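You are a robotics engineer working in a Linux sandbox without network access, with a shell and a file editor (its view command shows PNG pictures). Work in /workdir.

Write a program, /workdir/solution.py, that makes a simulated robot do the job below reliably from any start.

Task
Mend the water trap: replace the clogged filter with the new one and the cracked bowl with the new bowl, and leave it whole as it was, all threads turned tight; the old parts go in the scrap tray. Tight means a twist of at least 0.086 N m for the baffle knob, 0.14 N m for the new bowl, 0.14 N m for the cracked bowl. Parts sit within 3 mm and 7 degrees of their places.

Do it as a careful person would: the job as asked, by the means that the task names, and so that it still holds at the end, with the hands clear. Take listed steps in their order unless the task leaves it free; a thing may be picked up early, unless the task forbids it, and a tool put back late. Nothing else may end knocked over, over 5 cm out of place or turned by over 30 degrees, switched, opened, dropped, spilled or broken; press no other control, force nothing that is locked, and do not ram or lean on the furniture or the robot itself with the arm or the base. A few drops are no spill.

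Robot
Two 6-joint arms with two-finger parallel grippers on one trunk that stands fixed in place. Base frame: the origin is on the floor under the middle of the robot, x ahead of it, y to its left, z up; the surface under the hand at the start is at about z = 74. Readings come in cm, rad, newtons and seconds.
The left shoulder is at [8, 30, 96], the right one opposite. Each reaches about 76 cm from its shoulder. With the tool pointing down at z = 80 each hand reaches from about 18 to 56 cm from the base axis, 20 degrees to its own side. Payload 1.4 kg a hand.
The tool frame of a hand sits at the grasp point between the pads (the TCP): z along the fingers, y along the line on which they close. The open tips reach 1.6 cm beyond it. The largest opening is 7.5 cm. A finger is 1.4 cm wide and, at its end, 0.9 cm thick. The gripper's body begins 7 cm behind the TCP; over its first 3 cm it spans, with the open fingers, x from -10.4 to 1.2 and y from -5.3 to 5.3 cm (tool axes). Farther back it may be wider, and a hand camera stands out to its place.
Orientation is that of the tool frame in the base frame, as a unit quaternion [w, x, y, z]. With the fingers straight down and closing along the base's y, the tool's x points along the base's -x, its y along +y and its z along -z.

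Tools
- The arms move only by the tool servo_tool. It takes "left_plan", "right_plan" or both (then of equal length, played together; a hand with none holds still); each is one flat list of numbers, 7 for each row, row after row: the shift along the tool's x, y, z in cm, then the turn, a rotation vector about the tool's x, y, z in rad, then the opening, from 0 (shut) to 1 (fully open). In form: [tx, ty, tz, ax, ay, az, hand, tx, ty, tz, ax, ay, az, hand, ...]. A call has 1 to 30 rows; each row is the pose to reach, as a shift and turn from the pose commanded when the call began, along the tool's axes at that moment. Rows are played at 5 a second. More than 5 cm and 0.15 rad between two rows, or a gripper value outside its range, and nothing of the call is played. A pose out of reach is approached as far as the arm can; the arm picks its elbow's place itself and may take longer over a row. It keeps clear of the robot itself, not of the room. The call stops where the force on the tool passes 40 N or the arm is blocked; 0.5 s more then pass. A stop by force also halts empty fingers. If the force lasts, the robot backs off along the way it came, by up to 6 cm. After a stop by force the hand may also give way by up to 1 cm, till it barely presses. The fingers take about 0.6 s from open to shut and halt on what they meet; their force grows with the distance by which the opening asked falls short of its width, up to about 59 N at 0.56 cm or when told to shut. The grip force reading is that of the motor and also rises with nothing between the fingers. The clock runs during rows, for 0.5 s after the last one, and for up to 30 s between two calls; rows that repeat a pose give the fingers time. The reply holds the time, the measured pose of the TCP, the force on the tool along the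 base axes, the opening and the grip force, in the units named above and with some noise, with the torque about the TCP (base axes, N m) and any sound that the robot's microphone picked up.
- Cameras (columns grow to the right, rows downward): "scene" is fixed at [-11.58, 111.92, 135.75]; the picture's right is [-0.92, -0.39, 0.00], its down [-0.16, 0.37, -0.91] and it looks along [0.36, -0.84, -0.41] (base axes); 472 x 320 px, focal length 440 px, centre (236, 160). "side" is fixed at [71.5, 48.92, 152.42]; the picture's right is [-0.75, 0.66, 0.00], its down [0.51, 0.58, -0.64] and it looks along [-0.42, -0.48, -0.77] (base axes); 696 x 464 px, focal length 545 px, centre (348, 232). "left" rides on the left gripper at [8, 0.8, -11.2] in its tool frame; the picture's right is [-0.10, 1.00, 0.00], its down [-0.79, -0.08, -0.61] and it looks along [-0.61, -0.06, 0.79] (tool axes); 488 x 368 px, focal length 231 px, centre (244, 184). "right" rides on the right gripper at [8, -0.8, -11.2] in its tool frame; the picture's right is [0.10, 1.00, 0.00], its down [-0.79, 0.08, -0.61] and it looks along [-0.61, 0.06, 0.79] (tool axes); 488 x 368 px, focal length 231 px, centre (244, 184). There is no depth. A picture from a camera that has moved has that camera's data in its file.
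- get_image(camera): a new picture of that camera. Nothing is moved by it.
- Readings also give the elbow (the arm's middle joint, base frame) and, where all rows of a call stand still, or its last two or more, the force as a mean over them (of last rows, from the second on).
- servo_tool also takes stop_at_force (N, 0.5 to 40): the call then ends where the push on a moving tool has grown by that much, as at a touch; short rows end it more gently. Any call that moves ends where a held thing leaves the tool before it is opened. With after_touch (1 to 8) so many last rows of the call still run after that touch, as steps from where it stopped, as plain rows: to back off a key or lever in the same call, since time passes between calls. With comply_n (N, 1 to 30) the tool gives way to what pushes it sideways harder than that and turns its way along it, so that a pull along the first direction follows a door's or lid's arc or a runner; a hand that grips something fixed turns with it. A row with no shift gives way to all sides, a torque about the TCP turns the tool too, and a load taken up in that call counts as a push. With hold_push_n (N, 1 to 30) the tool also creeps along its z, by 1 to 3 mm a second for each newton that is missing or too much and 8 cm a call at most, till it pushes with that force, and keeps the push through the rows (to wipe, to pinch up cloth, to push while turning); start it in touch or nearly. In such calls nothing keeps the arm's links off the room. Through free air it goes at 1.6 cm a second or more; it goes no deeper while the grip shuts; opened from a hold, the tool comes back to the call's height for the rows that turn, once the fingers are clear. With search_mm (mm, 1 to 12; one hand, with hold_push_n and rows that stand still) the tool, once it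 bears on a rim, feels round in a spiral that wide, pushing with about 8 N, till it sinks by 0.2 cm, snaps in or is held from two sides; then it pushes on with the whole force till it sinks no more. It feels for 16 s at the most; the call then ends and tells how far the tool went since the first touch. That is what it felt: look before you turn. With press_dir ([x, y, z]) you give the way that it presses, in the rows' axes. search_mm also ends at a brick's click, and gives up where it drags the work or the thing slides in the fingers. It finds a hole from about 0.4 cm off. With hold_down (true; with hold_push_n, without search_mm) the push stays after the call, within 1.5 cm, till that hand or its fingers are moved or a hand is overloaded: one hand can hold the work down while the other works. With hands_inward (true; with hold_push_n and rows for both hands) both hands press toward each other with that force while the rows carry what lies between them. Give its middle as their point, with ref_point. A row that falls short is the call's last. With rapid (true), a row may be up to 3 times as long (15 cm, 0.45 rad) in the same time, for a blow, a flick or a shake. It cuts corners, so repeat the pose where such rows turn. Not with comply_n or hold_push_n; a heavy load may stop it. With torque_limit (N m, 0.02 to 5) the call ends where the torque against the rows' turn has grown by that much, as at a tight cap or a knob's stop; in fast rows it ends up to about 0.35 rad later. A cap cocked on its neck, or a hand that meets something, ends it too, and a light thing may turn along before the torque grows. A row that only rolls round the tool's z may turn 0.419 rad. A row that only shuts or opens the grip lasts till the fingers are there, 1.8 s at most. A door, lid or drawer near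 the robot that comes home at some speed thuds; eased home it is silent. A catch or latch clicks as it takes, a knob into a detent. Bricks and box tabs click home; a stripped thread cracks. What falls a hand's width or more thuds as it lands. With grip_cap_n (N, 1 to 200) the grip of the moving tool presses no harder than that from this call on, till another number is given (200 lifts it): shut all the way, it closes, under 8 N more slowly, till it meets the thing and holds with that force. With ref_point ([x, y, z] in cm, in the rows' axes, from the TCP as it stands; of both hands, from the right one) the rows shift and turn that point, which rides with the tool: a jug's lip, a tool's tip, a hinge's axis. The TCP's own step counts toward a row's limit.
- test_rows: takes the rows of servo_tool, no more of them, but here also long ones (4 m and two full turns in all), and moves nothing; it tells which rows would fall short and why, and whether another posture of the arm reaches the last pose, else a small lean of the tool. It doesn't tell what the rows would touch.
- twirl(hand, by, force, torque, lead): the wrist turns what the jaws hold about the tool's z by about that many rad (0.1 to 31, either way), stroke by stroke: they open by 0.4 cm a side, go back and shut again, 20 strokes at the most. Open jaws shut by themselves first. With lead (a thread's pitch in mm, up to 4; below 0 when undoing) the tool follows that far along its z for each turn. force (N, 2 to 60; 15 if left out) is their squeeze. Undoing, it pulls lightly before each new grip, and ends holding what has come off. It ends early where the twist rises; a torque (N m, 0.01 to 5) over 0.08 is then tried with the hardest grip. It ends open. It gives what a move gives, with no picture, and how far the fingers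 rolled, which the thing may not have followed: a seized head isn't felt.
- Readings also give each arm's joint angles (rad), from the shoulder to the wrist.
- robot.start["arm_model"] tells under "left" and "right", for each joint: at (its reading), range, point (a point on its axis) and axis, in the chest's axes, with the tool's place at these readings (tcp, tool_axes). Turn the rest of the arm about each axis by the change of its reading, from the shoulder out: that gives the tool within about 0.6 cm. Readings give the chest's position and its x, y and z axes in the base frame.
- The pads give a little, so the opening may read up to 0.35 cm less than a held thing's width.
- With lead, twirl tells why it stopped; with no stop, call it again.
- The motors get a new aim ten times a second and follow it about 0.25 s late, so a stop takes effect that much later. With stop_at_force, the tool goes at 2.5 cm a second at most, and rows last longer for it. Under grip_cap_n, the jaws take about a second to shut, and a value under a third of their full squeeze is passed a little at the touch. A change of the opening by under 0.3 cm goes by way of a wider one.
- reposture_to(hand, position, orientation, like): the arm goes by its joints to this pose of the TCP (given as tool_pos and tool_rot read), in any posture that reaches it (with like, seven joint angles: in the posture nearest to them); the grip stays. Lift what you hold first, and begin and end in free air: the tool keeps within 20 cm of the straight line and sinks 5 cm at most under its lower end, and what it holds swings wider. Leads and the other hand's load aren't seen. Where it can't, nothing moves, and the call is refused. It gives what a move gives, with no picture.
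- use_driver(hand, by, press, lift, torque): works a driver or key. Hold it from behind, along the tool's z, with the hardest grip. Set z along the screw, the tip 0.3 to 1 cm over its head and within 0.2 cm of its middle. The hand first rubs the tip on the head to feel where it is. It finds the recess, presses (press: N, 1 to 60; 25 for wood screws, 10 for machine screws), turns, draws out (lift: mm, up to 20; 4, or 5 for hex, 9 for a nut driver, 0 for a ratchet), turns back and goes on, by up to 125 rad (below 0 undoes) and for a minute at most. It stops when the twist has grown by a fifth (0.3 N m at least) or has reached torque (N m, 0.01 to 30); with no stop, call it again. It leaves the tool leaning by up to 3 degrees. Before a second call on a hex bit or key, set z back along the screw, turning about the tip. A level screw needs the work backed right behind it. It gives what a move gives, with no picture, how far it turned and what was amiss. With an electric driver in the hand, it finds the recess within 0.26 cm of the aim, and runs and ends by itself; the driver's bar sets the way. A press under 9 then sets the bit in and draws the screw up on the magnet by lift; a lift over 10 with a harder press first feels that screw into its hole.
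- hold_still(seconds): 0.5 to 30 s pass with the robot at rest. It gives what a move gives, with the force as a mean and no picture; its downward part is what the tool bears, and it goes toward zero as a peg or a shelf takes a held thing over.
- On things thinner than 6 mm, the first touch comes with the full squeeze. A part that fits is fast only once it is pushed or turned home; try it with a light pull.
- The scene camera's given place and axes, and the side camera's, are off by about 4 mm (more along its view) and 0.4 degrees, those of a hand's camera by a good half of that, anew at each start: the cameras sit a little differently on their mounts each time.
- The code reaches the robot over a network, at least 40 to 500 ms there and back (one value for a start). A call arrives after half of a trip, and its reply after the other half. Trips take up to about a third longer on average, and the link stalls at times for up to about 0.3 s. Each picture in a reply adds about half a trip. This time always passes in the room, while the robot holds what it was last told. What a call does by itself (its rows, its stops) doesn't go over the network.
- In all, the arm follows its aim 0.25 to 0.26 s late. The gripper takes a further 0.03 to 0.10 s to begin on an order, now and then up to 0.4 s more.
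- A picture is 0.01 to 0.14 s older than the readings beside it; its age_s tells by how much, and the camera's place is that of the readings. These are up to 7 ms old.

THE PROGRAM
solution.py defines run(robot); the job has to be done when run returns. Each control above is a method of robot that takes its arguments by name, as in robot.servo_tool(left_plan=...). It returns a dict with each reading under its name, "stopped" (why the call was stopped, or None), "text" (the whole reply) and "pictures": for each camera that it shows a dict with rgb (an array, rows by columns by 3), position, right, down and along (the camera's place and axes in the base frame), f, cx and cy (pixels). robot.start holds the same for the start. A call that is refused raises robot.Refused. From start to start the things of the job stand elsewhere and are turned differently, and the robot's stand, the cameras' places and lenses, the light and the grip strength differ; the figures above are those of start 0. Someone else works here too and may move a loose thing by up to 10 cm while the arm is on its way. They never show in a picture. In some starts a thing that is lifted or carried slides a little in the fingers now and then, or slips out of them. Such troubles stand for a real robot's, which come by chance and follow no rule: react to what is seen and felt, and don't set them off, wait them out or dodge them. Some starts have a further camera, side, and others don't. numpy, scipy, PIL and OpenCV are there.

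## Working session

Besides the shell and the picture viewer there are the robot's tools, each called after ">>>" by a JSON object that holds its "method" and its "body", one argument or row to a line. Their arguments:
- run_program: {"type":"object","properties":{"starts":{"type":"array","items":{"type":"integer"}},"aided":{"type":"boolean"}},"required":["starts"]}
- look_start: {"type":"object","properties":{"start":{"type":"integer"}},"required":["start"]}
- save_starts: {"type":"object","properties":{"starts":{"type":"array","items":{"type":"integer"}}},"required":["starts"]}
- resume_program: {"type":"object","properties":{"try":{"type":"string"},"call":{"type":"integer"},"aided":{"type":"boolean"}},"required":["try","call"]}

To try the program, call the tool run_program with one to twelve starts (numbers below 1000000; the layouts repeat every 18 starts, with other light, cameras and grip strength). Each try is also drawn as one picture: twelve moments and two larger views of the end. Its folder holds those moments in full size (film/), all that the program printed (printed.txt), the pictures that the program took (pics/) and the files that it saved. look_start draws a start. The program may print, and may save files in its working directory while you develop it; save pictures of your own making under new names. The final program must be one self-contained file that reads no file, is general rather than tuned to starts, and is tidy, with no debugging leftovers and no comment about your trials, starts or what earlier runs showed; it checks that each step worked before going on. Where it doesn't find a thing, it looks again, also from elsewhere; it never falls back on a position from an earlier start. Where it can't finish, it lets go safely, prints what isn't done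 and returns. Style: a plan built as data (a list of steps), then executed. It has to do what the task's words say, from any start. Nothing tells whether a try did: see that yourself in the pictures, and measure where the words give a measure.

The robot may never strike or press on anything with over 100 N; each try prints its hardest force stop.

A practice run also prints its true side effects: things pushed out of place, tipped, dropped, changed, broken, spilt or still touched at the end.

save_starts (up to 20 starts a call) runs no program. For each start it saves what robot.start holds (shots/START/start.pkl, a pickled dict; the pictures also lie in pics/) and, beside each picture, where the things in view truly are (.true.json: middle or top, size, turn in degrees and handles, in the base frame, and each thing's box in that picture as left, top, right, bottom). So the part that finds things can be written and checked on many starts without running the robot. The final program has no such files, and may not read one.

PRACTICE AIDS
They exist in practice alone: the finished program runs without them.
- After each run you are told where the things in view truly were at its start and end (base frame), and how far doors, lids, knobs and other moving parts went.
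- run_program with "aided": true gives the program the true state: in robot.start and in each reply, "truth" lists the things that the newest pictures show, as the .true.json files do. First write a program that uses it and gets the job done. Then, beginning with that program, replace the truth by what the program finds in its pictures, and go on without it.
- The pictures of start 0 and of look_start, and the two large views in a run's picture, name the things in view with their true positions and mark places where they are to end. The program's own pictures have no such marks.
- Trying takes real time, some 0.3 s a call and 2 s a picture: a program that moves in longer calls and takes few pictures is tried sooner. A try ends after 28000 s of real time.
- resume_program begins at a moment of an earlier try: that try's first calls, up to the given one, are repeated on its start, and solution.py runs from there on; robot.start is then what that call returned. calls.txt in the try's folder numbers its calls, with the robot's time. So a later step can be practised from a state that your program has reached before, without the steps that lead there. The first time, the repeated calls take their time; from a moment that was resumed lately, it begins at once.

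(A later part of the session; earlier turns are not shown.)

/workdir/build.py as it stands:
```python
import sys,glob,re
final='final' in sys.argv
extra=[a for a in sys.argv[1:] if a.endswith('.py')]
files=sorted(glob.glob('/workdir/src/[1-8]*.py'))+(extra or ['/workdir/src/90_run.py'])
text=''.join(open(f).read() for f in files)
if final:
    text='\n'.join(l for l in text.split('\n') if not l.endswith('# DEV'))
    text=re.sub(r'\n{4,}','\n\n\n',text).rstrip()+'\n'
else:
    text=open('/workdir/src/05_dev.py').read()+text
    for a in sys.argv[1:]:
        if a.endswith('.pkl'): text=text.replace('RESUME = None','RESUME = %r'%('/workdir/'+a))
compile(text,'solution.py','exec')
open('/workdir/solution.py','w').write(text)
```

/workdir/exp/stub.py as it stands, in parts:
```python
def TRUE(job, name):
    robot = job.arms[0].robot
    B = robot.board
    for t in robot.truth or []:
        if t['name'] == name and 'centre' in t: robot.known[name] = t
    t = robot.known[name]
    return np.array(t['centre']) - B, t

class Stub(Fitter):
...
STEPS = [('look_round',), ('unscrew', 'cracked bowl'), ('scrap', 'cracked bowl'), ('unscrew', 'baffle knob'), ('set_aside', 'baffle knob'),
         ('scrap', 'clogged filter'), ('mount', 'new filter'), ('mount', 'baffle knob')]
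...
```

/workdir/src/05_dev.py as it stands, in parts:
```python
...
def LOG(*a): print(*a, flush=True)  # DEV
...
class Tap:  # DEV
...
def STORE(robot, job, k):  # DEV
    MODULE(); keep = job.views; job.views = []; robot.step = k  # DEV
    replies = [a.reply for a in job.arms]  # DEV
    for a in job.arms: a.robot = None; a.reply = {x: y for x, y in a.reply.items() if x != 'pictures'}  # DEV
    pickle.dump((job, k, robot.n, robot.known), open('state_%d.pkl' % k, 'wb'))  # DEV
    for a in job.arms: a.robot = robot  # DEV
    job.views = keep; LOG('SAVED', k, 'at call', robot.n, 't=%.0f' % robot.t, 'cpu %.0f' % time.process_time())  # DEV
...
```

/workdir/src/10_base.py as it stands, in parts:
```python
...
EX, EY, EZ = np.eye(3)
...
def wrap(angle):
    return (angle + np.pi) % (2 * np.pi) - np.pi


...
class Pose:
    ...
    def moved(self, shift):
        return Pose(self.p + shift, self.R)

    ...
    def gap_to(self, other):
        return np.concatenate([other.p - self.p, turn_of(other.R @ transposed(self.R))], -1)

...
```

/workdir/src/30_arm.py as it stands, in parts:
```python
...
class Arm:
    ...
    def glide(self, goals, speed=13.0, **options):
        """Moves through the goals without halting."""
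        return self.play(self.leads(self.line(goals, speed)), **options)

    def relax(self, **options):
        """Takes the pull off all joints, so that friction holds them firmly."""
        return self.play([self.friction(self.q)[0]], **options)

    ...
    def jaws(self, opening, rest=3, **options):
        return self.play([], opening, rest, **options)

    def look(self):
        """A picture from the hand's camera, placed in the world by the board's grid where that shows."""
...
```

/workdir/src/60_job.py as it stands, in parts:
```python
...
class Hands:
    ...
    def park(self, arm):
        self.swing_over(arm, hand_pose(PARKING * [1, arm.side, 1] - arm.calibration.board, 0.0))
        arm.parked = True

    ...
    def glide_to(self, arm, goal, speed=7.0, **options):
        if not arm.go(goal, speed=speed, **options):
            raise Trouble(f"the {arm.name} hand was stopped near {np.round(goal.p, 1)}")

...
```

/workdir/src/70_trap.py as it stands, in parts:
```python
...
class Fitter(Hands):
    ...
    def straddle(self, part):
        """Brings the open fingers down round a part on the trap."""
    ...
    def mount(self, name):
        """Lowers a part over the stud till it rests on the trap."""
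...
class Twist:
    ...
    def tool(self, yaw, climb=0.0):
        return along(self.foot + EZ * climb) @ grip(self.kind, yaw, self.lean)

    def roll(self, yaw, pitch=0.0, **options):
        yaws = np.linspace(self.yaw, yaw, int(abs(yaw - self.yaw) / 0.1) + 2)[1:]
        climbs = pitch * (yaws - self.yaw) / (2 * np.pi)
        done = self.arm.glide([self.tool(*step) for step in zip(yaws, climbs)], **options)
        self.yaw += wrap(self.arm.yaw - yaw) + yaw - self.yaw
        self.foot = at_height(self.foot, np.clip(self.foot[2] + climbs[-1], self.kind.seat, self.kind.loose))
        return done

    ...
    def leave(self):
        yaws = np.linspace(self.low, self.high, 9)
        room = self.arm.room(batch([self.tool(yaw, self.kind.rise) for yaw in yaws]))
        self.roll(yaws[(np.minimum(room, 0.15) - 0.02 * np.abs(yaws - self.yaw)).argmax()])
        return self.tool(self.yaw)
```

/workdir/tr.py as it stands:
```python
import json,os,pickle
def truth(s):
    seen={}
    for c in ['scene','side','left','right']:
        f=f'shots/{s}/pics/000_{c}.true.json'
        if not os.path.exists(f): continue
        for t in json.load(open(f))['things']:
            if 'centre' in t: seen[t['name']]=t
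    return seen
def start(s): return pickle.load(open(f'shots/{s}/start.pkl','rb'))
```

```bash
cd /workdir && python3 -c "
from tr import *
for s in range(18):
    t=truth(s); b=t['repair board']['centre']
    print(s,b[:2],{k[:9]:([round(v['centre'][i]-b[i],1) for i in (0,1)],v['tilt'] if 'tray' not in k else v['yaw']) for k,v in t.items() if k in('new filter','new bowl','scrap tray')})
"
cat > exp/e12.py <<'EOF'

def TQ(arm): return 'lag %.0f tq %.2f gf %.0f w %.2f' % (1000 * (arm.aim - arm.q)[5] * arm.side, arm.reply[arm.name + '_ft_torque'][2], arm.reply[arm.name + '_grasp_force'], arm.width)

def screw(job, name, n, cap, grips):
    part = job.bench.parts[name]; kind = part.kind
    tw = job.straddle(part); arm = tw.arm
    for k in range(n):
        tw.roll(tw.high)
        arm.jaws(0.0, grip_cap_n=cap)
        y0 = TRUE(job, name)[1]['yaw']
        for end in (tw.high - 0.3, (tw.high + tw.low) / 2, tw.low):
            tw.roll(end, kind.pitch)
            LOG('     ', tw.tool(end).gap_to(arm.pose)[:3], TQ(arm))
        job.look(arm); c, t = TRUE(job, name); turned = (y0 - t['yaw']) % 360
        h = TRUE(job, 'water trap head')
        LOG(k, 'TRUE', c, t['foot_top_z'], 'turned', turned, 'of %.0f' % np.degrees(tw.high - tw.low), t['tilt'], h[0], h[1]['yaw'], h[1]['tilt'])
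        arm.jaws(kind.width + 1.8)
        if (turned < 15 or turned > 345) and t['foot_top_z'][0] - 75 < kind.seat + 0.15: break
    for g in grips:
        tw.roll((tw.high + tw.low) / 2 + 0.5)
        arm.jaws(0.0, grip_cap_n=g); y0 = tw.yaw; job.look(arm)
        LOG('GRIP', g, TQ(arm), TRUE(job, name)[1]['yaw'])
        for k, d in enumerate((0.03, 0.06, 0.09, 0.12, 0.16, 0.2, 0.3, 0.5, 0.8)):
            arm.glide([tw.tool(y0 - d)], rest=1)
            x = TQ(arm)
            if k in (3, 5, 7, 8):
                job.look(arm); x += ' yaw %d head %d' % (TRUE(job, name)[1]['yaw'], TRUE(job, 'water trap head')[1]['yaw'])
            LOG('    d %.2f rolled %.3f' % (d, wrap(y0 - arm.yaw)), x)
        tw.yaw = y0 - d
        arm.relax(rest=0)
        arm.jaws(kind.width + 1.8)
    job.glide_to(arm, tw.leave().moved(EZ * kind.rise))

def run(robot):
    robot = Tap(robot)
    job = Stub(robot)
    for k in range(len(STEPS)):
        LOG('=====', k, STEPS[k]); STORE(robot, job, k)
        getattr(job, STEPS[k][0])(*STEPS[k][1:])
    hard = robot.board[1] > 0
    LOG('===== screw knob', hard)
    screw(job, 'baffle knob', 14, 4, (7, 12, 20, 35, 59) if hard else (7, 12))
    STORE(robot, job, 9)
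    LOG('===== mount bowl')
    job.mount('new bowl')
    STORE(robot, job, 10)
    LOG('===== screw bowl')
    screw(job, 'new bowl', 7, 4, (7, 12, 20, 35, 59) if hard else (7, 12))
    STORE(robot, job, 11)
    job.park(job.arms[0]); job.park(job.arms[1])
EOF
python3 build.py exp/stub.py exp/e12.py
```

```text
0 [35.5, 10.0] {'new filte': ([-7.6, 25.4], 0), 'new bowl': ([-10.8, 11.6], 0), 'scrap tra': ([-4.5, -13.0], -90.0)}
1 [35.5, 5.0] {'new filte': ([-13.1, 16.4], 0), 'new bowl': ([7.3, 7.6], 0), 'scrap tra': ([-4.5, -13.0], -90.0)}
2 [35.5, -5.0] {'new filte': ([-13.4, -1.9], 0), 'new bowl': ([1.8, 0.5], 0), 'scrap tra': ([-4.5, -13.0], -90.0)}
3 [45.5, -10.0] {'new filte': ([-7.5, 19.2], 0), 'new bowl': ([4.5, 9.5], 0), 'scrap tra': ([-4.5, -13.0], -90.0)}
4 [45.5, 5.0] {'new filte': ([-2.6, -8.0], 0), 'new bowl': ([0.1, 23.6], 0), 'scrap tra': ([6.7, 5.7], 172.0)}
5 [45.5, 10.0] {'new filte': ([-5.5, 23.7], 0), 'new bowl': ([-9.1, 11.1], 0), 'scrap tra': ([-4.5, -13.0], -90.0)}
6 [50.5, 0.0] {'new filte': ([-11.9, 3.2], 0), 'new bowl': ([-13.6, 26.2], 92), 'scrap tra': ([-4.5, -13.0], -90.0)}
7 [45.5, -10.0] {'new filte': ([4.8, 15.5], 0), 'new bowl': ([-2.7, 16.7], 0), 'scrap tra': ([-4.5, -13.0], -90.0)}
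8 [40.5, 10.0] {'new filte': ([-0.3, 14.4], 0), 'new bowl': ([2.3, 4.4], 0), 'scrap tra': ([-4.5, -13.0], -90.0)}
9 [35.5, -5.0] {'new filte': ([5.4, 11.5], 0), 'new bowl': ([3.3, 0.6], 0), 'scrap tra': ([-4.5, -13.0], -90.0)}
10 [50.5, -10.0] {'new filte': ([2.1, 18.3], 0), 'new bowl': ([6.0, 10.7], 0), 'scrap tra': ([-4.5, -13.0], -90.0)}
11 [35.5, 5.0] {'new filte': ([5.6, 4.8], 0), 'new bowl': ([-5.3, 19.4], 0), 'scrap tra': ([-4.5, -13.0], -90.0)}
12 [40.5, -5.0] {'new filte': ([5.2, 11.8], 0), 'new bowl': ([-4.8, 17.7], 0), 'scrap tra': ([-4.5, -13.0], -90.0)}
13 [40.5, 5.0] {'new filte': ([-12.3, 3.3], 0), 'new bowl': ([-13.6, 24.5], 0), 'scrap tra': ([-4.5, -13.0], -90.0)}
14 [35.5, 5.0] {'new filte': ([-13.9, 22.6], 0), 'new bowl': ([-6.8, 18.0], 0), 'scrap tra': ([-4.5, -13.0], -90.0)}
15 [35.5, -10.0] {'new filte': ([4.4, 2.8], 0), 'new bowl': ([-0.7, 19.7], 0), 'scrap tra': ([-4.5, -13.0], -90.0)}
16 [40.5, 5.0] {'new filte': ([-17.6, 9.7], 0), 'new bowl': ([-14.1, 0.6], 0), 'scrap tra': ([-4.5, -13.0], -90.0)}
17 [45.5, -5.0] {'new filte': ([7.7, 6.2], 0), 'new bowl': ([-6.3, 19.2], 0), 'scrap tra': ([-4.5, -13.0], -90.0)}
```

>>> {"method": "run_program", "body": {
  "starts": [1,3,4,16],
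  "aided": true
}}

```text
start 1: the program crashed; ended at 1156 s after 483 calls; force stops 0; side effects: none; picture: runs/023_start1/film.png
truly, at the start (base frame, cm): new filter middle [22.4, 21.4, 76.2], turned 140.0 degrees; new bowl middle [42.8, 12.6, 78.6], turned -15.0 degrees; cracked bowl middle [30.5, 6.5, 81.6], turned -90.0 degrees; scrap tray top [31.0, -8.0, 75.4], turned -90.0 degrees; water trap head middle [30.0, 6.5, 78.7], turned -90.0 degrees; scrap tray middle [31.0, -8.0, 76.2], turned -90.0 degrees; repair board middle [35.5, 5.0, 75.0], turned -90.0 degrees; trap leaflet middle [63.8, 4.2, 87.3], turned -95.0 degrees
truly, at the end (base frame, cm): swirl vane middle [30.5, 6.5, 78.6], turned -89.0 degrees; new filter middle [30.5, 6.5, 80.4], turned 135.0 degrees; baffle knob middle [30.5, 6.5, 82.3], turned 149.0 degrees; new bowl middle [42.8, 12.6, 78.6], turned -15.0 degrees; clogged filter middle [28.6, -9.5, 76.6], turned -135.0 degrees; cracked bowl middle [35.0, -7.7, 79.0], turned -177.0 degrees; scrap tray top [31.0, -8.0, 75.4], turned -90.0 degrees; repair board middle [35.5, 5.0, 75.0], turned -90.0 degrees; water trap head middle [30.1, 6.5, 78.7], turned -90.0 degrees; trap leaflet middle [63.8, 4.2, 87.3], turned -95.0 degrees; scrap tray middle [31.0, -8.0, 76.2], turned -90.0 degrees
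  0.07  0.3 ]
   TRUE new bowl [ 7.3  7.6 -0. ] 0 -15.0
fix left pw 0.85 n 1615 surprise 31 [-0.16 -0.12 -0.01] [ 0.15  0.16 -0.55]
   TRUE new bowl [ 7.3  7.6 -0. ] 0 -15.0
choose new bowl 5.95 ('left', array([7.17, 7.67, 3.75]), array([ 0.,  0., -1.]), array([-5. ,  1.5,  3.4]))
travel left [7.17 7.67 9.75] lift 1 short 0.00
fix left pw 0.77 n 1372 surprise 10 [0.11 0.09 0.05] [-0.1  -0.05  0.27]
   TRUE new bowl [ 7.3  7.6 -0. ] 0 -15.0
fix left pw 0.84 n 1604 surprise 24 [-0.06 -0.17 -0.02] [-0.03  0.01 -0.5 ]
   TRUE new bowl [ 7.3  7.6 -0. ] 0 -15.0
choose new bowl 5.95 ('left', array([7.17, 7.67, 3.75]), array([ 0.,  0., -1.]), array([-5. ,  1.5,  3.4]))
travel left [7.17 7.67 9.75] lift 1 short 0.00
fix left pw 0.79 n 1370 surprise 9 [0.06 0.12 0.06] [-0.05 -0.01  0.26]
   TRUE new bowl [ 7.3  7.6 -0. ] 0 -15.0
fix left pw 0.83 n 1597 surprise 23 [-0.05 -0.15  0.01] [-0.02 -0.04 -0.49]
   TRUE new bowl [ 7.3  7.6 -0. ] 0 -15.0
choose new bowl 5.95 ('left', array([7.17, 7.67, 3.75]), array([ 0.,  0., -1.]), array([-5. ,  1.5,  3.4]))
travel left [7.17 7.67 9.75] lift 1 short 0.00
fix left pw 0.83 n 1386 surprise 7 [0.03 0.08 0.03] [-0.08  0.02  0.28]
   TRUE new bowl [ 7.3  7.6 -0. ] 0 -15.0
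fix left pw 0.82 n 1600 surprise 21 [-0.02 -0.11  0.01] [ 0.03 -0.06 -0.51]
   TRUE new bowl [ 7.3  7.6 -0. ] 0 -15.0
choose new bowl 5.95 ('left', array([7.17, 7.67, 3.75]), array([ 0.,  0., -1.]), array([-5. ,  1.5,  3.4]))
travel left [7.17 7.67 9.75] lift 1 short 0.00
fix left pw 0.77 n 1363 surprise 6 [0.05 0.08 0.03] [-0.    0.    0.24]
   TRUE new bowl [ 7.3  7.6 -0. ] 0 -15.0
fix left pw 0.80 n 1569 surprise 19 [-0.06 -0.13  0.  ] [ 0.01 -0.03 -0.46]
   TRUE new bowl [ 7.3  7.6 -0. ] 0 -15.0
Traceback (most recent call last):
  File "solution.py", line 1420, in run
    job.mount('new bowl')
    ~~~~~~~~~^^^^^^^^^^^^
  File "solution.py", line 1275, in mount
    self.fetch(part, lambda part: [(along(at_height(bench.trap, kind.loose)), 0.0)], 0.0 if kind is BOWL else 0.55)
    ~~~~~~~~~~^^^^^^^^^^^^^^^^^^^^^^^^^^^^^^^^^^^^^^^^^^^^^^^^^^^^^^^^^^^^^^^^^^^^^^^^^^^^^^^^^^^^^^^^^^^^^^^^^^^^^
  File "solution.py", line 1202, in fetch
    raise Trouble(f"the {part.name} could not be picked up")
<run_path>.Trouble: the new bowl could not be picked up

start 3: the program crashed; ended at 1184 s after 417 calls; force stops 0; side effects: trap nut is still touched; picture: runs/023_start3/film.png
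truly, at the start (base frame, cm): new filter middle [38.0, 9.2, 76.2], turned -107.0 degrees; new bowl middle [50.0, -0.5, 78.6], turned 158.0 degrees; cracked bowl middle [40.5, -8.5, 81.6], turned -90.0 degrees; scrap tray top [41.0, -23.0, 75.4], turned -90.0 degrees; water trap head middle [40.0, -8.5, 78.7], turned -90.0 degrees; scrap tray middle [41.0, -23.0, 76.2], turned -90.0 degrees; repair board middle [45.5, -10.0, 75.0], turned -90.0 degrees
truly, at the end (base frame, cm): swirl vane middle [42.0, -7.9, 78.7], turned -92.0 degrees; new filter middle [42.0, -7.7, 80.5], turned -107.0 degrees; baffle knob middle [42.0, -7.7, 82.4], turned 65.0 degrees; new bowl middle [52.6, 2.9, 77.1], turned -69.0 degrees; clogged filter middle [39.9, -22.7, 76.6], turned -2.0 degrees; cracked bowl middle [46.3, -22.5, 79.0], turned 97.0 degrees; scrap tray top [42.3, -22.5, 75.4], turned -91.0 degrees; water trap head middle [41.6, -7.8, 78.8], turned -91.0 degrees; repair board middle [47.0, -9.6, 75.0], turned -91.0 degrees; scrap tray middle [42.3, -22.5, 76.2], turned -91.0 degrees; trap leaflet middle [78.5, -10.9, 87.3], turned -92.0 degrees
5  0.37 -0.05]
   TRUE new bowl [ 4.6  9.5 -0. ] 0 157.0
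fix right pw 0.86 n 1350 surprise 11 [ 0.14 -0.15 -0.03] [ 0.08 -0.07 -0.23]
   TRUE new bowl [ 4.6  9.5 -0. ] 0 157.0
choose new bowl 5.66 ('right', array([4.22, 9.4 , 3.67]), array([ 0.29,  0.08, -0.96]), array([-5. ,  1.5,  3.4]))
travel right [4.22 9.4  9.67] lift 1 short 0.00
fix right pw 0.85 n 1265 surprise 3 [-0.02  0.02  0.02] [0.15 0.13 0.04]
   TRUE new bowl [ 4.6  9.5 -0. ] 0 157.0
fix right pw 0.85 n 1392 surprise 1 [-0.01  0.03 -0.08] [ 0.02  0.01 -0.03]
   TRUE new bowl [ 4.6  9.5 -0. ] 0 157.0
fix right pw 0.86 n 1438 surprise 38 [ 0.09 -0.09  0.05] [-0.01 -0.1  -0.23]
   gripped new bowl 3.67 [ 0.32 -0.22 -0.03]
   TRUE new bowl [ 4.5 10.3 -0. ] 1 156.0
travel right [-4.96  0.87 13.13] lift 2 short 0.00
fix right pw 0.92 n 1017 surprise 2 [-0.08  0.07  0.04] [ 0.15 -0.02  0.09]
   held err [-0.14  0.67 -0.04] 1 3.67
fix right pw 0.95 n 1093 surprise 1 [-0.03 -0.01 -0.03] [-0.01  0.1   0.  ]
     miss [-0.41 -0.21] above 3.16
     miss [-0.15 -0.41] above 3.06
     miss [-0.13 -0.28] above 3.03
     miss [-0.12 -0.2 ] above 3.03
     miss [-0.11 -0.06] above 3.00
     miss [-0.13 -0.03] above 3.00
fix right pw 0.94 n 1042 surprise 1 [-0.01  0.01  0.03] [0.1  0.05 0.03]
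     miss [ 0.03 -0.35] above 3.11
     miss [-0.07 -0.09] above 3.01
     miss [-0.09 -0.  ] above 3.00
     miss [ 0.09 -0.32] above 3.01
     miss [-0.07 -0.06] above 2.99
     miss [-0.09  0.02] above 2.98
fix right pw 0.89 n 1026 surprise 13 [0.03 0.01 0.19] [-0.   -0.28  0.02]
     dipped [1.46 1.07 2.82]
   [417 servo_tool t=1183] stopped in row 12 (right hand): the held thing left the tool; the commanded pose is now the measured one []
Traceback (most recent call last):
  File "solution.py", line 1420, in run
    job.mount('new bowl')
    ~~~~~~~~~^^^^^^^^^^^^
  File "solution.py", line 1297, in mount
    self.glide_to(arm, Pose(at_height(bench.trap, kind.loose + 0.1) - tool.R @ foot, tool.R), speed=3.0)
    ~~~~~~~~~~~~~^^^^^^^^^^^^^^^^^^^^^^^^^^^^^^^^^^^^^^^^^^^^^^^^^^^^^^^^^^^^^^^^^^^^^^^^^^^^^^^^^^^^^^^
  File "solution.py", line 1042, in glide_to
    raise Trouble(f"the {arm.name} hand was stopped near {np.round(goal.p, 1)}")
<run_path>.Trouble: the right hand was stopped near [-5.   0.9  7.2]

start 4: the program crashed; ended at 579 s after 198 calls; force stops 0; side effects: trap filter is still touched; picture: runs/023_start4/film.png
truly, at the start (base frame, cm): new filter middle [42.9, -3.0, 76.2], turned -83.0 degrees; new bowl middle [45.6, 28.6, 77.6], turned 124.0 degrees; cracked bowl middle [40.5, 6.5, 81.6], turned -90.0 degrees; scrap tray top [52.2, 10.7, 75.4], turned 172.0 degrees; water trap head middle [40.0, 6.5, 78.7], turned -90.0 degrees; repair board middle [45.5, 5.0, 75.0], turned -90.0 degrees; scrap tray middle [52.2, 10.7, 76.2], turned 172.0 degrees
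truly, at the end (base frame, cm): swirl vane middle [40.5, 6.6, 78.6], turned -90.0 degrees; new filter middle [42.7, -2.8, 81.1], turned -85.0 degrees; baffle knob middle [40.5, 17.0, 75.7], turned -170.0 degrees; new bowl middle [45.6, 28.6, 77.6], turned 124.0 degrees; clogged filter middle [51.5, 8.1, 76.6], turned -165.0 degrees; cracked bowl middle [52.7, 14.4, 79.0], turned 79.0 degrees; scrap tray top [52.2, 10.7, 75.4], turned 172.0 degrees; water trap head middle [40.1, 6.6, 78.7], turned -90.0 degrees; repair board middle [45.5, 5.0, 75.0], turned -90.0 degrees; scrap tray middle [52.2, 10.7, 76.2], turned 172.0 degrees; trap leaflet middle [75.5, 4.7, 87.3], turned -90.0 degrees
-5.13 11.99  5.86] lift 1 short 0.00
fix left pw 0.82 n 972 surprise 0 [-0.01 -0.02 -0.02] [-0.04 -0.08  0.  ]
   held err [-0.02  0.03  0.04] 0 2.5
fix left pw 0.77 n 996 surprise 1 [-0.01  0.01 -0.03] [ 0.09 -0.02 -0.02]
   TRUE baffle knob [-5. 12.  0.] 0 -170.0
===== 5 ('scrap', 'clogged filter')
SAVED 5 at call 173 t=523 cpu 45
choose clogged filter 6.60 ('left', array([-5.13,  1.58,  6.45]), array([ 0.,  0., -1.]), array([6.34, 3.15, 0.4 ]))
travel left [-5.13  1.58 10.95] lift 2 short 0.00
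fix left pw 0.80 n 1455 surprise 2 [0.02 0.07 0.05] [0.14 0.02 0.03]
   TRUE clogged filter [-5.   1.6  4.2] 0 -90.0
fix left pw 0.95 n 1510 surprise 4 [0.06 0.03 0.01] [-0.14 -0.07  0.15]
   TRUE clogged filter [-5.   1.6  4.2] 0 -90.0
fix left pw 0.95 n 1505 surprise 25 [-0.02 -0.09  0.03] [-0.15  0.03 -0.1 ]
   gripped clogged filter 1.82 [ 0.07 -0.07 -0.02]
   TRUE clogged filter [-5.   1.7  4.2] 1 -90.0
travel left [6.35 3.18 7.13] lift 2 short 0.00
fix left pw 0.79 n 565 surprise 1 [-0.06 -0.04  0.02] [-0.01  0.1  -0.07]
   held err [-0.11  0.04  0.08] 1 1.82
fix left pw 0.77 n 564 surprise 2 [-0.06  0.02 -0.1 ] [ 0.08  0.08 -0.05]
   TRUE clogged filter [6.  3.1 0.4] 0 -165.0
===== 6 ('mount', 'new filter')
SAVED 6 at call 189 t=559 cpu 51
choose new filter 5.21 ('left', array([-2.82, -8.22,  2.2 ]), array([ 0.37,  0.37, -0.85]), array([-5. ,  1.5,  4.2]))
travel left [-2.82 -8.22  6.7 ] lift 1 short 0.00
fix left pw 0.76 n 1954 surprise 4 [ 0.1  -0.05 -0.06] [-0.21  0.    0.09]
   TRUE new filter [-2.6 -8.   0. ] 0 -83.0
fix left pw 0.89 n 1800 surprise 1 [0.02 0.02 0.  ] [-0.03  0.05  0.06]
   TRUE new filter [-2.6 -8.   0. ] 0 -83.0
fix left pw 0.87 n 1872 surprise 8 [-0.03 -0.04 -0.02] [-0.04 -0.02 -0.05]
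   gripped new filter 1.81 [-0.07  0.36 -0.23]
   TRUE new filter [-2.9 -7.7  0. ] 1 -84.0
Traceback (most recent call last):
  File "solution.py", line 1414, in run
    getattr(job, STEPS[k][0])(*STEPS[k][1:])
    ~~~~~~~~~~~~~~~~~~~~~~~~~^^^^^^^^^^^^^^^
  File "solution.py", line 1277, in mount
    tool = self.bring_over(along(at_height(bench.trap, kind.loose)))
  File "solution.py", line 1172, in bring_over
    raise Trouble(f"there is no room to put the {part.name} down")
<run_path>.Trouble: there is no room to put the new filter down

start 16: the program crashed; ended at 527 s after 189 calls; force stops 0; side effects: none; picture: runs/023_start16/film.png
truly, at the start (base frame, cm): new filter middle [22.9, 14.7, 75.2], turned -39.0 degrees; new bowl middle [26.4, 5.6, 78.6], turned -175.0 degrees; cracked bowl middle [35.5, 6.5, 81.6], turned -90.0 degrees; scrap tray top [36.0, -8.0, 75.4], turned -90.0 degrees; scrap tray middle [36.0, -8.0, 76.2], turned -90.0 degrees; water trap head middle [35.0, 6.5, 78.7], turned -90.0 degrees; repair board middle [40.5, 5.0, 75.0], turned -90.0 degrees; trap leaflet middle [69.5, 5.0, 87.3], turned -90.0 degrees
truly, at the end (base frame, cm): swirl vane middle [35.6, 6.4, 78.6], turned -90.0 degrees; new filter middle [22.9, 14.7, 75.2], turned -39.0 degrees; baffle knob middle [35.4, 17.0, 75.7], turned 141.0 degrees; new bowl middle [26.4, 5.6, 78.6], turned -175.0 degrees; clogged filter middle [33.4, -7.9, 76.6], turned -165.0 degrees; cracked bowl middle [40.0, -7.8, 79.0], turned 169.0 degrees; scrap tray top [36.0, -8.0, 75.4], turned -90.0 degrees; scrap tray middle [36.0, -8.0, 76.2], turned -90.0 degrees; water trap head middle [35.1, 6.5, 78.7], turned -90.0 degrees; repair board middle [40.5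, 5.0, 75.0], turned -90.0 degrees; trap leaflet middle [69.5, 5.0, 87.3], turned -90.0 degrees
 0.02 -0.11]
   TRUE baffle knob [-5.   1.5  7.2] 0 127.0
fix left pw 0.87 n 1377 surprise 1 [-0.    0.01  0.  ] [ 0.03 -0.02 -0.  ]
   gripped baffle knob 2.49 [-0.    0.03  0.07]
   TRUE baffle knob [-5.1  1.5  7.2] 0 126.0
fix left pw 0.85 n 1347 surprise 3 [ 0.03 -0.01  0.01] [-0.06 -0.1   0.04]
travel left [-5.05 12.08  5.92] lift 1 short 0.00
fix left pw 0.74 n 1413 surprise 1 [-0.02  0.01 -0.03] [ 0.03  0.02 -0.09]
   held err [ 0.08 -0.05  0.08] 0 2.49
fix left pw 0.75 n 1389 surprise 1 [ 0.01 -0.04  0.01] [-0.09 -0.07  0.03]
   TRUE baffle knob [-5.1 12.   0. ] 0 141.0
===== 5 ('scrap', 'clogged filter')
SAVED 5 at call 173 t=495 cpu 47
choose clogged filter 6.61 ('left', array([-5.11,  1.61,  6.45]), array([ 0.,  0., -1.]), array([ -7.08, -13.  ,   0.4 ]))
travel left [-5.11  1.61 10.95] lift 2 short 0.00
fix left pw 0.77 n 1423 surprise 1 [ 0.01 -0.02  0.03] [-0.13  0.03  0.05]
   TRUE clogged filter [-5.   1.5  4.2] 0 -90.0
fix left pw 0.89 n 1385 surprise 3 [ 0.01  0.05 -0.04] [ 0.17 -0.02  0.02]
   TRUE clogged filter [-5.   1.5  4.2] 0 -90.0
fix left pw 0.96 n 1393 surprise 3 [0.01 0.02 0.02] [ 0.02 -0.    0.04]
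   gripped clogged filter 1.78 [-0.11 -0.04  0.05]
   TRUE clogged filter [-5.   1.5  4.2] 0 -90.0
travel left [ -6.91 -12.8    7.2 ] lift 2 short 0.00
fix left pw 0.71 n 632 surprise 1 [ 0.07 -0.08  0.03] [-0.05 -0.08  0.05]
   held err [-0.05 -0.02 -0.03] 0 1.78
fix left pw 0.74 n 588 surprise 1 [ 0.03  0.   -0.04] [-0.02  0.08  0.03]
   TRUE clogged filter [ -7.1 -12.9   0.4] 0 -165.0
===== 6 ('mount', 'new filter')
SAVED 6 at call 189 t=527 cpu 54
choose new filter -inf None
choose new filter -inf None
Traceback (most recent call last):
  File "solution.py", line 1414, in run
    getattr(job, STEPS[k][0])(*STEPS[k][1:])
    ~~~~~~~~~~~~~~~~~~~~~~~~~^^^^^^^^^^^^^^^
  File "solution.py", line 1275, in mount
    self.fetch(part, lambda part: [(along(at_height(bench.trap, kind.loose)), 0.0)], 0.0 if kind is BOWL else 0.55)
    ~~~~~~~~~~^^^^^^^^^^^^^^^^^^^^^^^^^^^^^^^^^^^^^^^^^^^^^^^^^^^^^^^^^^^^^^^^^^^^^^^^^^^^^^^^^^^^^^^^^^^^^^^^^^^^^
  File "solution.py", line 1196, in fetch
    raise Trouble(f"neither hand can take the {part.name} where it lies")
<run_path>.Trouble: neither hand can take the new filter where it lies
```

```bash
cd /workdir && grep -v '^fix' runs/023_start1/printed.txt | sed -n '/screw knob/,/mount bowl/p' | cut -c1-200
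```

```text
===== screw knob True
strokes left (0.0, np.float64(-2.875350078863075), np.float64(1.2746499211369104))
travel left [-5.1   1.61 13.05] lift 1 short 0.00
   TRUE baffle knob [-5.   1.5  7.2] 0 -138.0
      [ 0.06  0.05 -0.07] lag -20 tq 0.02 gf 4 w 2.57
      [-0.05  0.03 -0.1 ] lag -13 tq 0.02 gf 5 w 2.57
      [ 0.09  0.03 -0.12] lag -17 tq 0.04 gf 4 w 2.57
0 TRUE [-4.9  1.5  7.8] [82.1, 83.5] turned 237.0 of 238 0 [-5.4  1.5  3.8] -91.0 0
      [ 0.06 -0.   -0.06] lag -15 tq 0.05 gf 5 w 2.57
      [-0.04  0.02 -0.08] lag -16 tq 0.04 gf 5 w 2.57
      [ 0.08  0.03 -0.09] lag -19 tq 0.08 gf 5 w 2.57
1 TRUE [-5.   1.5  7.8] [82.1, 83.5] turned 238.0 of 238 0 [-5.4  1.5  3.8] -91.0 0
      [ 0.07  0.13 -0.01] lag -15 tq 0.04 gf 5 w 2.56
      [-0.02 -0.04 -0.02] lag -18 tq 0.08 gf 5 w 2.55
      [ 0.05  0.   -0.04] lag -17 tq 0.06 gf 4 w 2.55
2 TRUE [-5.   1.5  7.7] [82.0, 83.4] turned 236.0 of 238 0 [-5.4  1.5  3.8] -91.0 0
      [ 0.03  0.16 -0.02] lag -13 tq 0.04 gf 5 w 2.54
      [-0.03 -0.01 -0.06] lag -16 tq 0.10 gf 4 w 2.54
      [ 0.04  0.02 -0.05] lag -14 tq 0.07 gf 4 w 2.54
3 TRUE [-5.   1.5  7.6] [81.9, 83.4] turned 237.0 of 238 0 [-5.4  1.5  3.8] -91.0 0
      [ 0.06  0.09 -0.03] lag -16 tq 0.08 gf 4 w 2.51
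      [-0.   -0.03 -0.03] lag -18 tq 0.05 gf 4 w 2.50
      [ 0.02 -0.   -0.01] lag -14 tq 0.06 gf 4 w 2.50
4 TRUE [-4.9  1.5  7.6] [81.9, 83.3] turned 235.0 of 238 0 [-5.4  1.5  3.8] -91.0 0
      [-0.01  0.04 -0.02] lag -15 tq 0.04 gf 4 w 2.51
      [-0.01 -0.01 -0.  ] lag -14 tq 0.06 gf 4 w 2.51
      [0.08 0.05 0.  ] lag -14 tq 0.05 gf 5 w 2.51
5 TRUE [-5.   1.5  7.5] [81.8, 83.2] turned 238.0 of 238 0 [-5.4  1.5  3.8] -91.0 0
      [0.03 0.08 0.02] lag -16 tq 0.07 gf 6 w 2.51
      [ 0.03 -0.08  0.04] lag -14 tq 0.06 gf 6 w 2.49
      [0.05 0.02 0.03] lag -21 tq 0.05 gf 6 w 2.49
6 TRUE [-4.9  1.5  7.4] [81.7, 83.2] turned 239.0 of 238 0 [-5.4  1.5  3.8] -90.0 0
      [ 0.02  0.03 -0.  ] lag -20 tq 0.10 gf 6 w 2.51
      [-0.01  0.04 -0.01] lag -15 tq 0.03 gf 6 w 2.51
      [ 0.12 -0.01 -0.02] lag -14 tq 0.09 gf 6 w 2.51
7 TRUE [-4.9  1.5  7.4] [81.7, 83.1] turned 238.0 of 238 1 [-5.4  1.5  3.8] -91.0 1
      [ 0.01  0.06 -0.09] lag -23 tq 0.05 gf 6 w 2.54
      [ 0.    0.01 -0.08] lag -14 tq 0.04 gf 6 w 2.54
      [ 0.05 -0.01 -0.08] lag -18 tq 0.06 gf 6 w 2.54
8 TRUE [-4.9  1.5  7.3] [81.6, 83.0] turned 239.0 of 238 0 [-5.4  1.5  3.8] -91.0 0
      [-0.01  0.07 -0.03] lag -23 tq 0.07 gf 6 w 2.52
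      [-0.24  0.22 -0.03] lag -15 tq 0.08 gf 2 w 2.51
   [325 servo_tool t=886] stopped in row 13 (left hand): the held thing left the tool; the commanded pose is now the measured one []
      [0.08 0.96 0.19] lag 0 tq -0.08 gf 1 w 2.11
9 TRUE [-5.3  0.9  7.6] [81.7, 83.4] turned 39.0 of 238 6 [-5.6  1.2  4. ] -90.0 6
      [ 0.15 -0.19 -0.16] lag -93 tq 0.16 gf 7 w 2.54
      [ 0.12 -0.29 -0.1 ] lag -82 tq 0.11 gf 6 w 2.56
      [0.77 0.04 0.09] lag -84 tq 0.10 gf 3 w 2.27
10 TRUE [-5.2  1.4  7.4] [81.6, 83.2] turned 5.0 of 238 2 [-5.6  1.4  3.9] -91.0 2
GRIP 7 lag -40 tq -0.06 gf 7 w 2.56 -159.0
    d 0.03 rolled 0.000 lag -42 tq -0.05 gf 7 w 2.56
    d 0.06 rolled 0.001 lag -69 tq 0.05 gf 8 w 2.56
    d 0.09 rolled 0.028 lag -70 tq 0.08 gf 7 w 2.52
    d 0.12 rolled 0.053 lag -76 tq 0.08 gf 7 w 2.52 yaw -160 head -91
    d 0.16 rolled 0.093 lag -72 tq 0.11 gf 6 w 2.51
    d 0.20 rolled 0.140 lag -70 tq 0.07 gf 5 w 2.52 yaw -159 head -91
    d 0.30 rolled 0.225 lag -80 tq 0.13 gf 4 w 2.50
    d 0.50 rolled 0.425 lag -85 tq 0.14 gf 7 w 2.56 yaw -160 head -91
    d 0.80 rolled 0.731 lag -79 tq 0.13 gf 4 w 2.47 yaw -160 head -91
GRIP 12 lag -46 tq -0.06 gf 9 w 2.52 -159.0
    d 0.03 rolled -0.001 lag -43 tq -0.03 gf 9 w 2.54
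    d 0.06 rolled 0.003 lag -68 tq 0.06 gf 9 w 2.54
    d 0.09 rolled 0.027 lag -71 tq 0.07 gf 9 w 2.54
    d 0.12 rolled 0.050 lag -78 tq 0.14 gf 9 w 2.53 yaw -160 head -91
    d 0.16 rolled 0.093 lag -74 tq 0.11 gf 8 w 2.54
    d 0.20 rolled 0.135 lag -75 tq 0.07 gf 7 w 2.53 yaw -160 head -91
    d 0.30 rolled 0.215 lag -88 tq 0.27 gf 14 w 2.48
    d 0.50 rolled 0.409 lag -97 tq 0.32 gf 14 w 2.48 yaw -169 head -91
    d 0.80 rolled 0.734 lag -78 tq 0.14 gf 10 w 2.53 yaw -170 head -91
GRIP 20 lag -42 tq -0.02 gf 16 w 2.53 -169.0
    d 0.03 rolled -0.003 lag -45 tq -0.02 gf 15 w 2.53
    d 0.06 rolled 0.002 lag -69 tq 0.02 gf 16 w 2.53
    d 0.09 rolled 0.019 lag -82 tq 0.15 gf 16 w 2.53
    d 0.12 rolled 0.041 lag -88 tq 0.23 gf 16 w 2.53 yaw -170 head -91
    d 0.16 rolled 0.085 lag -82 tq 0.15 gf 16 w 2.52
    d 0.20 rolled 0.119 lag -88 tq 0.24 gf 15 w 2.53 yaw -171 head -91
    d 0.30 rolled 0.226 lag -78 tq 0.19 gf 16 w 2.49
    d 0.50 rolled 0.416 lag -90 tq 0.27 gf 16 w 2.45 yaw -172 head -91
    d 0.80 rolled 0.721 lag -92 tq 0.25 gf 18 w 2.51 yaw -175 head -91
GRIP 35 lag -40 tq -0.04 gf 31 w 2.49 -174.0
    d 0.03 rolled -0.005 lag -45 tq -0.04 gf 31 w 2.49
    d 0.06 rolled -0.001 lag -70 tq 0.07 gf 31 w 2.49
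    d 0.09 rolled 0.015 lag -83 tq 0.15 gf 30 w 2.48
    d 0.12 rolled 0.028 lag -98 tq 0.34 gf 31 w 2.48 yaw -175 head -91
    d 0.16 rolled 0.062 lag -100 tq 0.37 gf 30 w 2.48
    d 0.20 rolled 0.098 lag -106 tq 0.41 gf 31 w 2.48 yaw -178 head -91
    d 0.30 rolled 0.197 lag -107 tq 0.39 gf 31 w 2.47
    d 0.50 rolled 0.419 lag -89 tq 0.26 gf 30 w 2.45 yaw 179 head -91
    d 0.80 rolled 0.686 lag -117 tq 0.48 gf 30 w 2.44 yaw 176 head -91
GRIP 59 lag -39 tq -0.04 gf 53 w 2.42 177.0
    d 0.03 rolled -0.002 lag -43 tq -0.02 gf 53 w 2.42
    d 0.06 rolled 0.006 lag -65 tq 0.04 gf 53 w 2.42
    d 0.09 rolled 0.024 lag -73 tq 0.09 gf 54 w 2.42
    d 0.12 rolled 0.032 lag -93 tq 0.28 gf 53 w 2.42 yaw 175 head -91
    d 0.16 rolled 0.061 lag -102 tq 0.37 gf 53 w 2.41
    d 0.20 rolled 0.097 lag -106 tq 0.45 gf 53 w 2.41 yaw 174 head -91
    d 0.30 rolled 0.179 lag -117 tq 0.49 gf 53 w 2.41
    d 0.50 rolled 0.369 lag -131 tq 0.65 gf 53 w 2.41 yaw 161 head -91
    d 0.80 rolled 0.652 lag -148 tq 0.80 gf 53 w 2.42 yaw 148 head -91
SAVED 9 at call 427 t=1060 cpu 88
===== mount bowl
```

```bash
cd /workdir && grep -v '^fix' runs/023_start3/printed.txt | sed -n '/screw knob/,$p' | cut -c1-200 | tail -120
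```

```text
===== screw knob False
strokes right (0.0, np.float64(-1.5397011049901919), np.float64(2.560298895009794))
travel right [-5.03  1.43 13.05] lift 1 short 0.00
   TRUE baffle knob [-4.9  1.5  7.2] 0 94.0
      [-0.05  0.02 -0.03] lag -20 tq 0.07 gf 8 w 2.57
      [-0.19 -0.07 -0.02] lag -24 tq 0.02 gf 8 w 2.57
      [-0.11  0.19  0.01] lag -23 tq 0.07 gf 7 w 2.55
0 TRUE [-4.9  1.3  7.9] [82.1, 83.6] turned 234.0 of 235 1 [-5.4  1.4  3.8] -91.0 1
      [-0.02  0.01 -0.05] lag -21 tq 0.09 gf 4 w 2.47
      [-0.21 -0.07 -0.03] lag -20 tq 0.07 gf 4 w 2.47
      [-0.12  0.2   0.03] lag -19 tq 0.06 gf 4 w 2.47
1 TRUE [-4.9  1.4  7.8] [82.1, 83.5] turned 233.0 of 235 1 [-5.4  1.4  3.8] -91.0 1
      [-0.04  0.07 -0.05] lag -20 tq 0.06 gf 6 w 2.50
      [-0.14 -0.07 -0.05] lag -19 tq 0.05 gf 6 w 2.50
      [-0.12  0.17 -0.04] lag -26 tq 0.05 gf 6 w 2.50
2 TRUE [-4.9  1.4  7.7] [82.0, 83.4] turned 235.0 of 235 1 [-5.4  1.5  3.8] -91.0 1
      [-0.03  0.06 -0.04] lag -21 tq 0.06 gf 3 w 2.57
      [-0.14 -0.02 -0.02] lag -20 tq 0.02 gf 3 w 2.57
      [-0.08  0.19  0.01] lag -21 tq 0.07 gf 3 w 2.57
3 TRUE [-4.9  1.4  7.7] [81.9, 83.4] turned 234.0 of 235 1 [-5.4  1.5  3.8] -91.0 1
      [-0.04 -0.01 -0.01] lag -21 tq 0.03 gf 6 w 2.57
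      [-0.19 -0.05 -0.01] lag -20 tq 0.06 gf 6 w 2.57
      [-0.08  0.25  0.03] lag -17 tq 0.07 gf 5 w 2.57
4 TRUE [-4.9  1.4  7.6] [81.9, 83.3] turned 234.0 of 235 1 [-5.4  1.5  3.8] -91.0 1
      [-0.03  0.06 -0.09] lag -14 tq 0.04 gf 5 w 2.57
      [-0.18 -0.04 -0.06] lag -20 tq 0.04 gf 5 w 2.57
      [-0.07  0.19 -0.04] lag -19 tq 0.06 gf 4 w 2.57
5 TRUE [-4.9  1.4  7.5] [81.8, 83.2] turned 234.0 of 235 1 [-5.4  1.5  3.8] -91.0 1
      [ 0.02  0.02 -0.03] lag -18 tq 0.05 gf 4 w 2.50
      [-0.16 -0.05 -0.01] lag -19 tq 0.07 gf 4 w 2.50
      [-0.08  0.17  0.03] lag -21 tq 0.05 gf 3 w 2.50
6 TRUE [-4.9  1.4  7.5] [81.7, 83.2] turned 233.0 of 235 1 [-5.4  1.5  3.8] -91.0 1
      [ 0.03 -0.04 -0.03] lag -21 tq 0.05 gf 7 w 2.54
      [-0.19 -0.07  0.01] lag -20 tq 0.06 gf 7 w 2.54
      [-0.07  0.2   0.03] lag -21 tq 0.06 gf 7 w 2.54
7 TRUE [-4.9  1.4  7.4] [81.7, 83.1] turned 234.0 of 235 1 [-5.4  1.4  3.8] -90.0 1
      [-0.    0.01 -0.11] lag -23 tq 0.03 gf 7 w 2.55
      [-0.12 -0.06 -0.09] lag -20 tq 0.06 gf 8 w 2.55
      [-0.08  0.16 -0.09] lag -24 tq 0.08 gf 8 w 2.55
8 TRUE [-4.9  1.4  7.3] [81.6, 83.1] turned 235.0 of 235 1 [-5.4  1.4  3.8] -91.0 1
      [ 0.06 -0.04 -0.1 ] lag -23 tq 0.02 gf 7 w 2.55
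      [-0.14 -0.1  -0.04] lag -31 tq 0.08 gf 5 w 2.55
      [-0.06 -0.17 -0.09] lag -37 tq 0.08 gf 4 w 2.53
9 TRUE [-4.9  1.5  7.3] [81.6, 83.0] turned 66.0 of 235 0 [-5.4  1.5  3.8] -91.0 0
      [ 0.13 -0.11 -0.05] lag -27 tq 0.11 gf 3 w 2.49
   [338 servo_tool t=1018] stopped in row 13 (right hand): the held thing left the tool; the commanded pose is now the measured one []
      [-0.42 -0.95  0.39] lag -0 tq -0.04 gf 0 w 0.16
      [-1.28 -0.28  0.29] lag -72 tq 0.08 gf 44 w 0.02
10 TRUE [-4.2  1.5  7.5] [81.6, 83.4] turned 2.0 of 235 6 [-5.1  1.5  4. ] -90.0 6
GRIP 7 lag -19 tq -0.02 gf 9 w 2.05 79.0
    d 0.03 rolled -0.009 lag -65 tq 0.06 gf 9 w 2.05
    d 0.06 rolled 0.019 lag -64 tq 0.11 gf 8 w 2.06
    d 0.09 rolled 0.045 lag -65 tq 0.11 gf 9 w 2.06
    d 0.12 rolled 0.073 lag -64 tq 0.12 gf 8 w 2.06 yaw 78 head -91
    d 0.16 rolled 0.104 lag -71 tq 0.14 gf 8 w 2.06
    d 0.20 rolled 0.146 lag -69 tq 0.16 gf 9 w 2.06 yaw 76 head -91
    d 0.30 rolled 0.251 lag -65 tq 0.20 gf 8 w 2.06
    d 0.50 rolled 0.448 lag -62 tq 0.18 gf 9 w 2.01 yaw 75 head -91
    d 0.80 rolled 0.744 lag -65 tq 0.24 gf 9 w 2.01 yaw 73 head -91
GRIP 12 lag -22 tq -0.07 gf 14 w 2.04 73.0
    d 0.03 rolled -0.004 lag -49 tq 0.03 gf 14 w 2.04
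    d 0.06 rolled 0.003 lag -70 tq 0.16 gf 15 w 2.04
    d 0.09 rolled 0.032 lag -72 tq 0.22 gf 15 w 2.04
    d 0.12 rolled 0.057 lag -75 tq 0.28 gf 14 w 2.04 yaw 70 head -91
    d 0.16 rolled 0.095 lag -77 tq 0.25 gf 14 w 2.03
    d 0.20 rolled 0.138 lag -75 tq 0.25 gf 13 w 2.00 yaw 67 head -91
    d 0.30 rolled 0.239 lag -72 tq 0.25 gf 12 w 1.98
    d 0.50 rolled 0.440 lag -69 tq 0.26 gf 12 w 1.98 yaw 66 head -91
    d 0.80 rolled 0.735 lag -71 tq 0.28 gf 13 w 1.99 yaw 65 head -91
SAVED 9 at call 379 t=1104 cpu 85
===== mount bowl
choose new bowl 5.66 ('right', array([4.12, 9.4 , 3.67]), array([ 0.29,  0.08, -0.96]), array([-5. ,  1.5,  3.4]))
travel right [4.12 9.4  9.67] lift 2 short 0.00
   TRUE new bowl [ 4.6  9.5 -0. ] 0 157.0
   TRUE new bowl [ 4.6  9.5 -0. ] 0 157.0
choose new bowl 5.66 ('right', array([4.22, 9.4 , 3.67]), array([ 0.29,  0.08, -0.96]), array([-5. ,  1.5,  3.4]))
travel right [4.22 9.4  9.67] lift 1 short 0.00
   TRUE new bowl [ 4.6  9.5 -0. ] 0 157.0
   TRUE new bowl [ 4.6  9.5 -0. ] 0 157.0
   gripped new bowl 3.67 [ 0.32 -0.22 -0.03]
   TRUE new bowl [ 4.5 10.3 -0. ] 1 156.0
travel right [-4.96  0.87 13.13] lift 2 short 0.00
   held err [-0.14  0.67 -0.04] 1 3.67
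     miss [-0.41 -0.21] above 3.16
     miss [-0.15 -0.41] above 3.06
     miss [-0.13 -0.28] above 3.03
     miss [-0.12 -0.2 ] above 3.03
     miss [-0.11 -0.06] above 3.00
     miss [-0.13 -0.03] above 3.00
     miss [ 0.03 -0.35] above 3.11
     miss [-0.07 -0.09] above 3.01
     miss [-0.09 -0.  ] above 3.00
     miss [ 0.09 -0.32] above 3.01
     miss [-0.07 -0.06] above 2.99
     miss [-0.09  0.02] above 2.98
     dipped [1.46 1.07 2.82]
   [417 servo_tool t=1183] stopped in row 12 (right hand): the held thing left the tool; the commanded pose is now the measured one []
Traceback (most recent call last):
  File "solution.py", line 1420, in run
    job.mount('new bowl')
    ~~~~~~~~~^^^^^^^^^^^^
  File "solution.py", line 1297, in mount
    self.glide_to(arm, Pose(at_height(bench.trap, kind.loose + 0.1) - tool.R @ foot, tool.R), speed=3.0)
    ~~~~~~~~~~~~~^^^^^^^^^^^^^^^^^^^^^^^^^^^^^^^^^^^^^^^^^^^^^^^^^^^^^^^^^^^^^^^^^^^^^^^^^^^^^^^^^^^^^^^
  File "solution.py", line 1042, in glide_to
    raise Trouble(f"the {arm.name} hand was stopped near {np.round(goal.p, 1)}")
<run_path>.Trouble: the right hand was stopped near [-5.   0.9  7.2]
```

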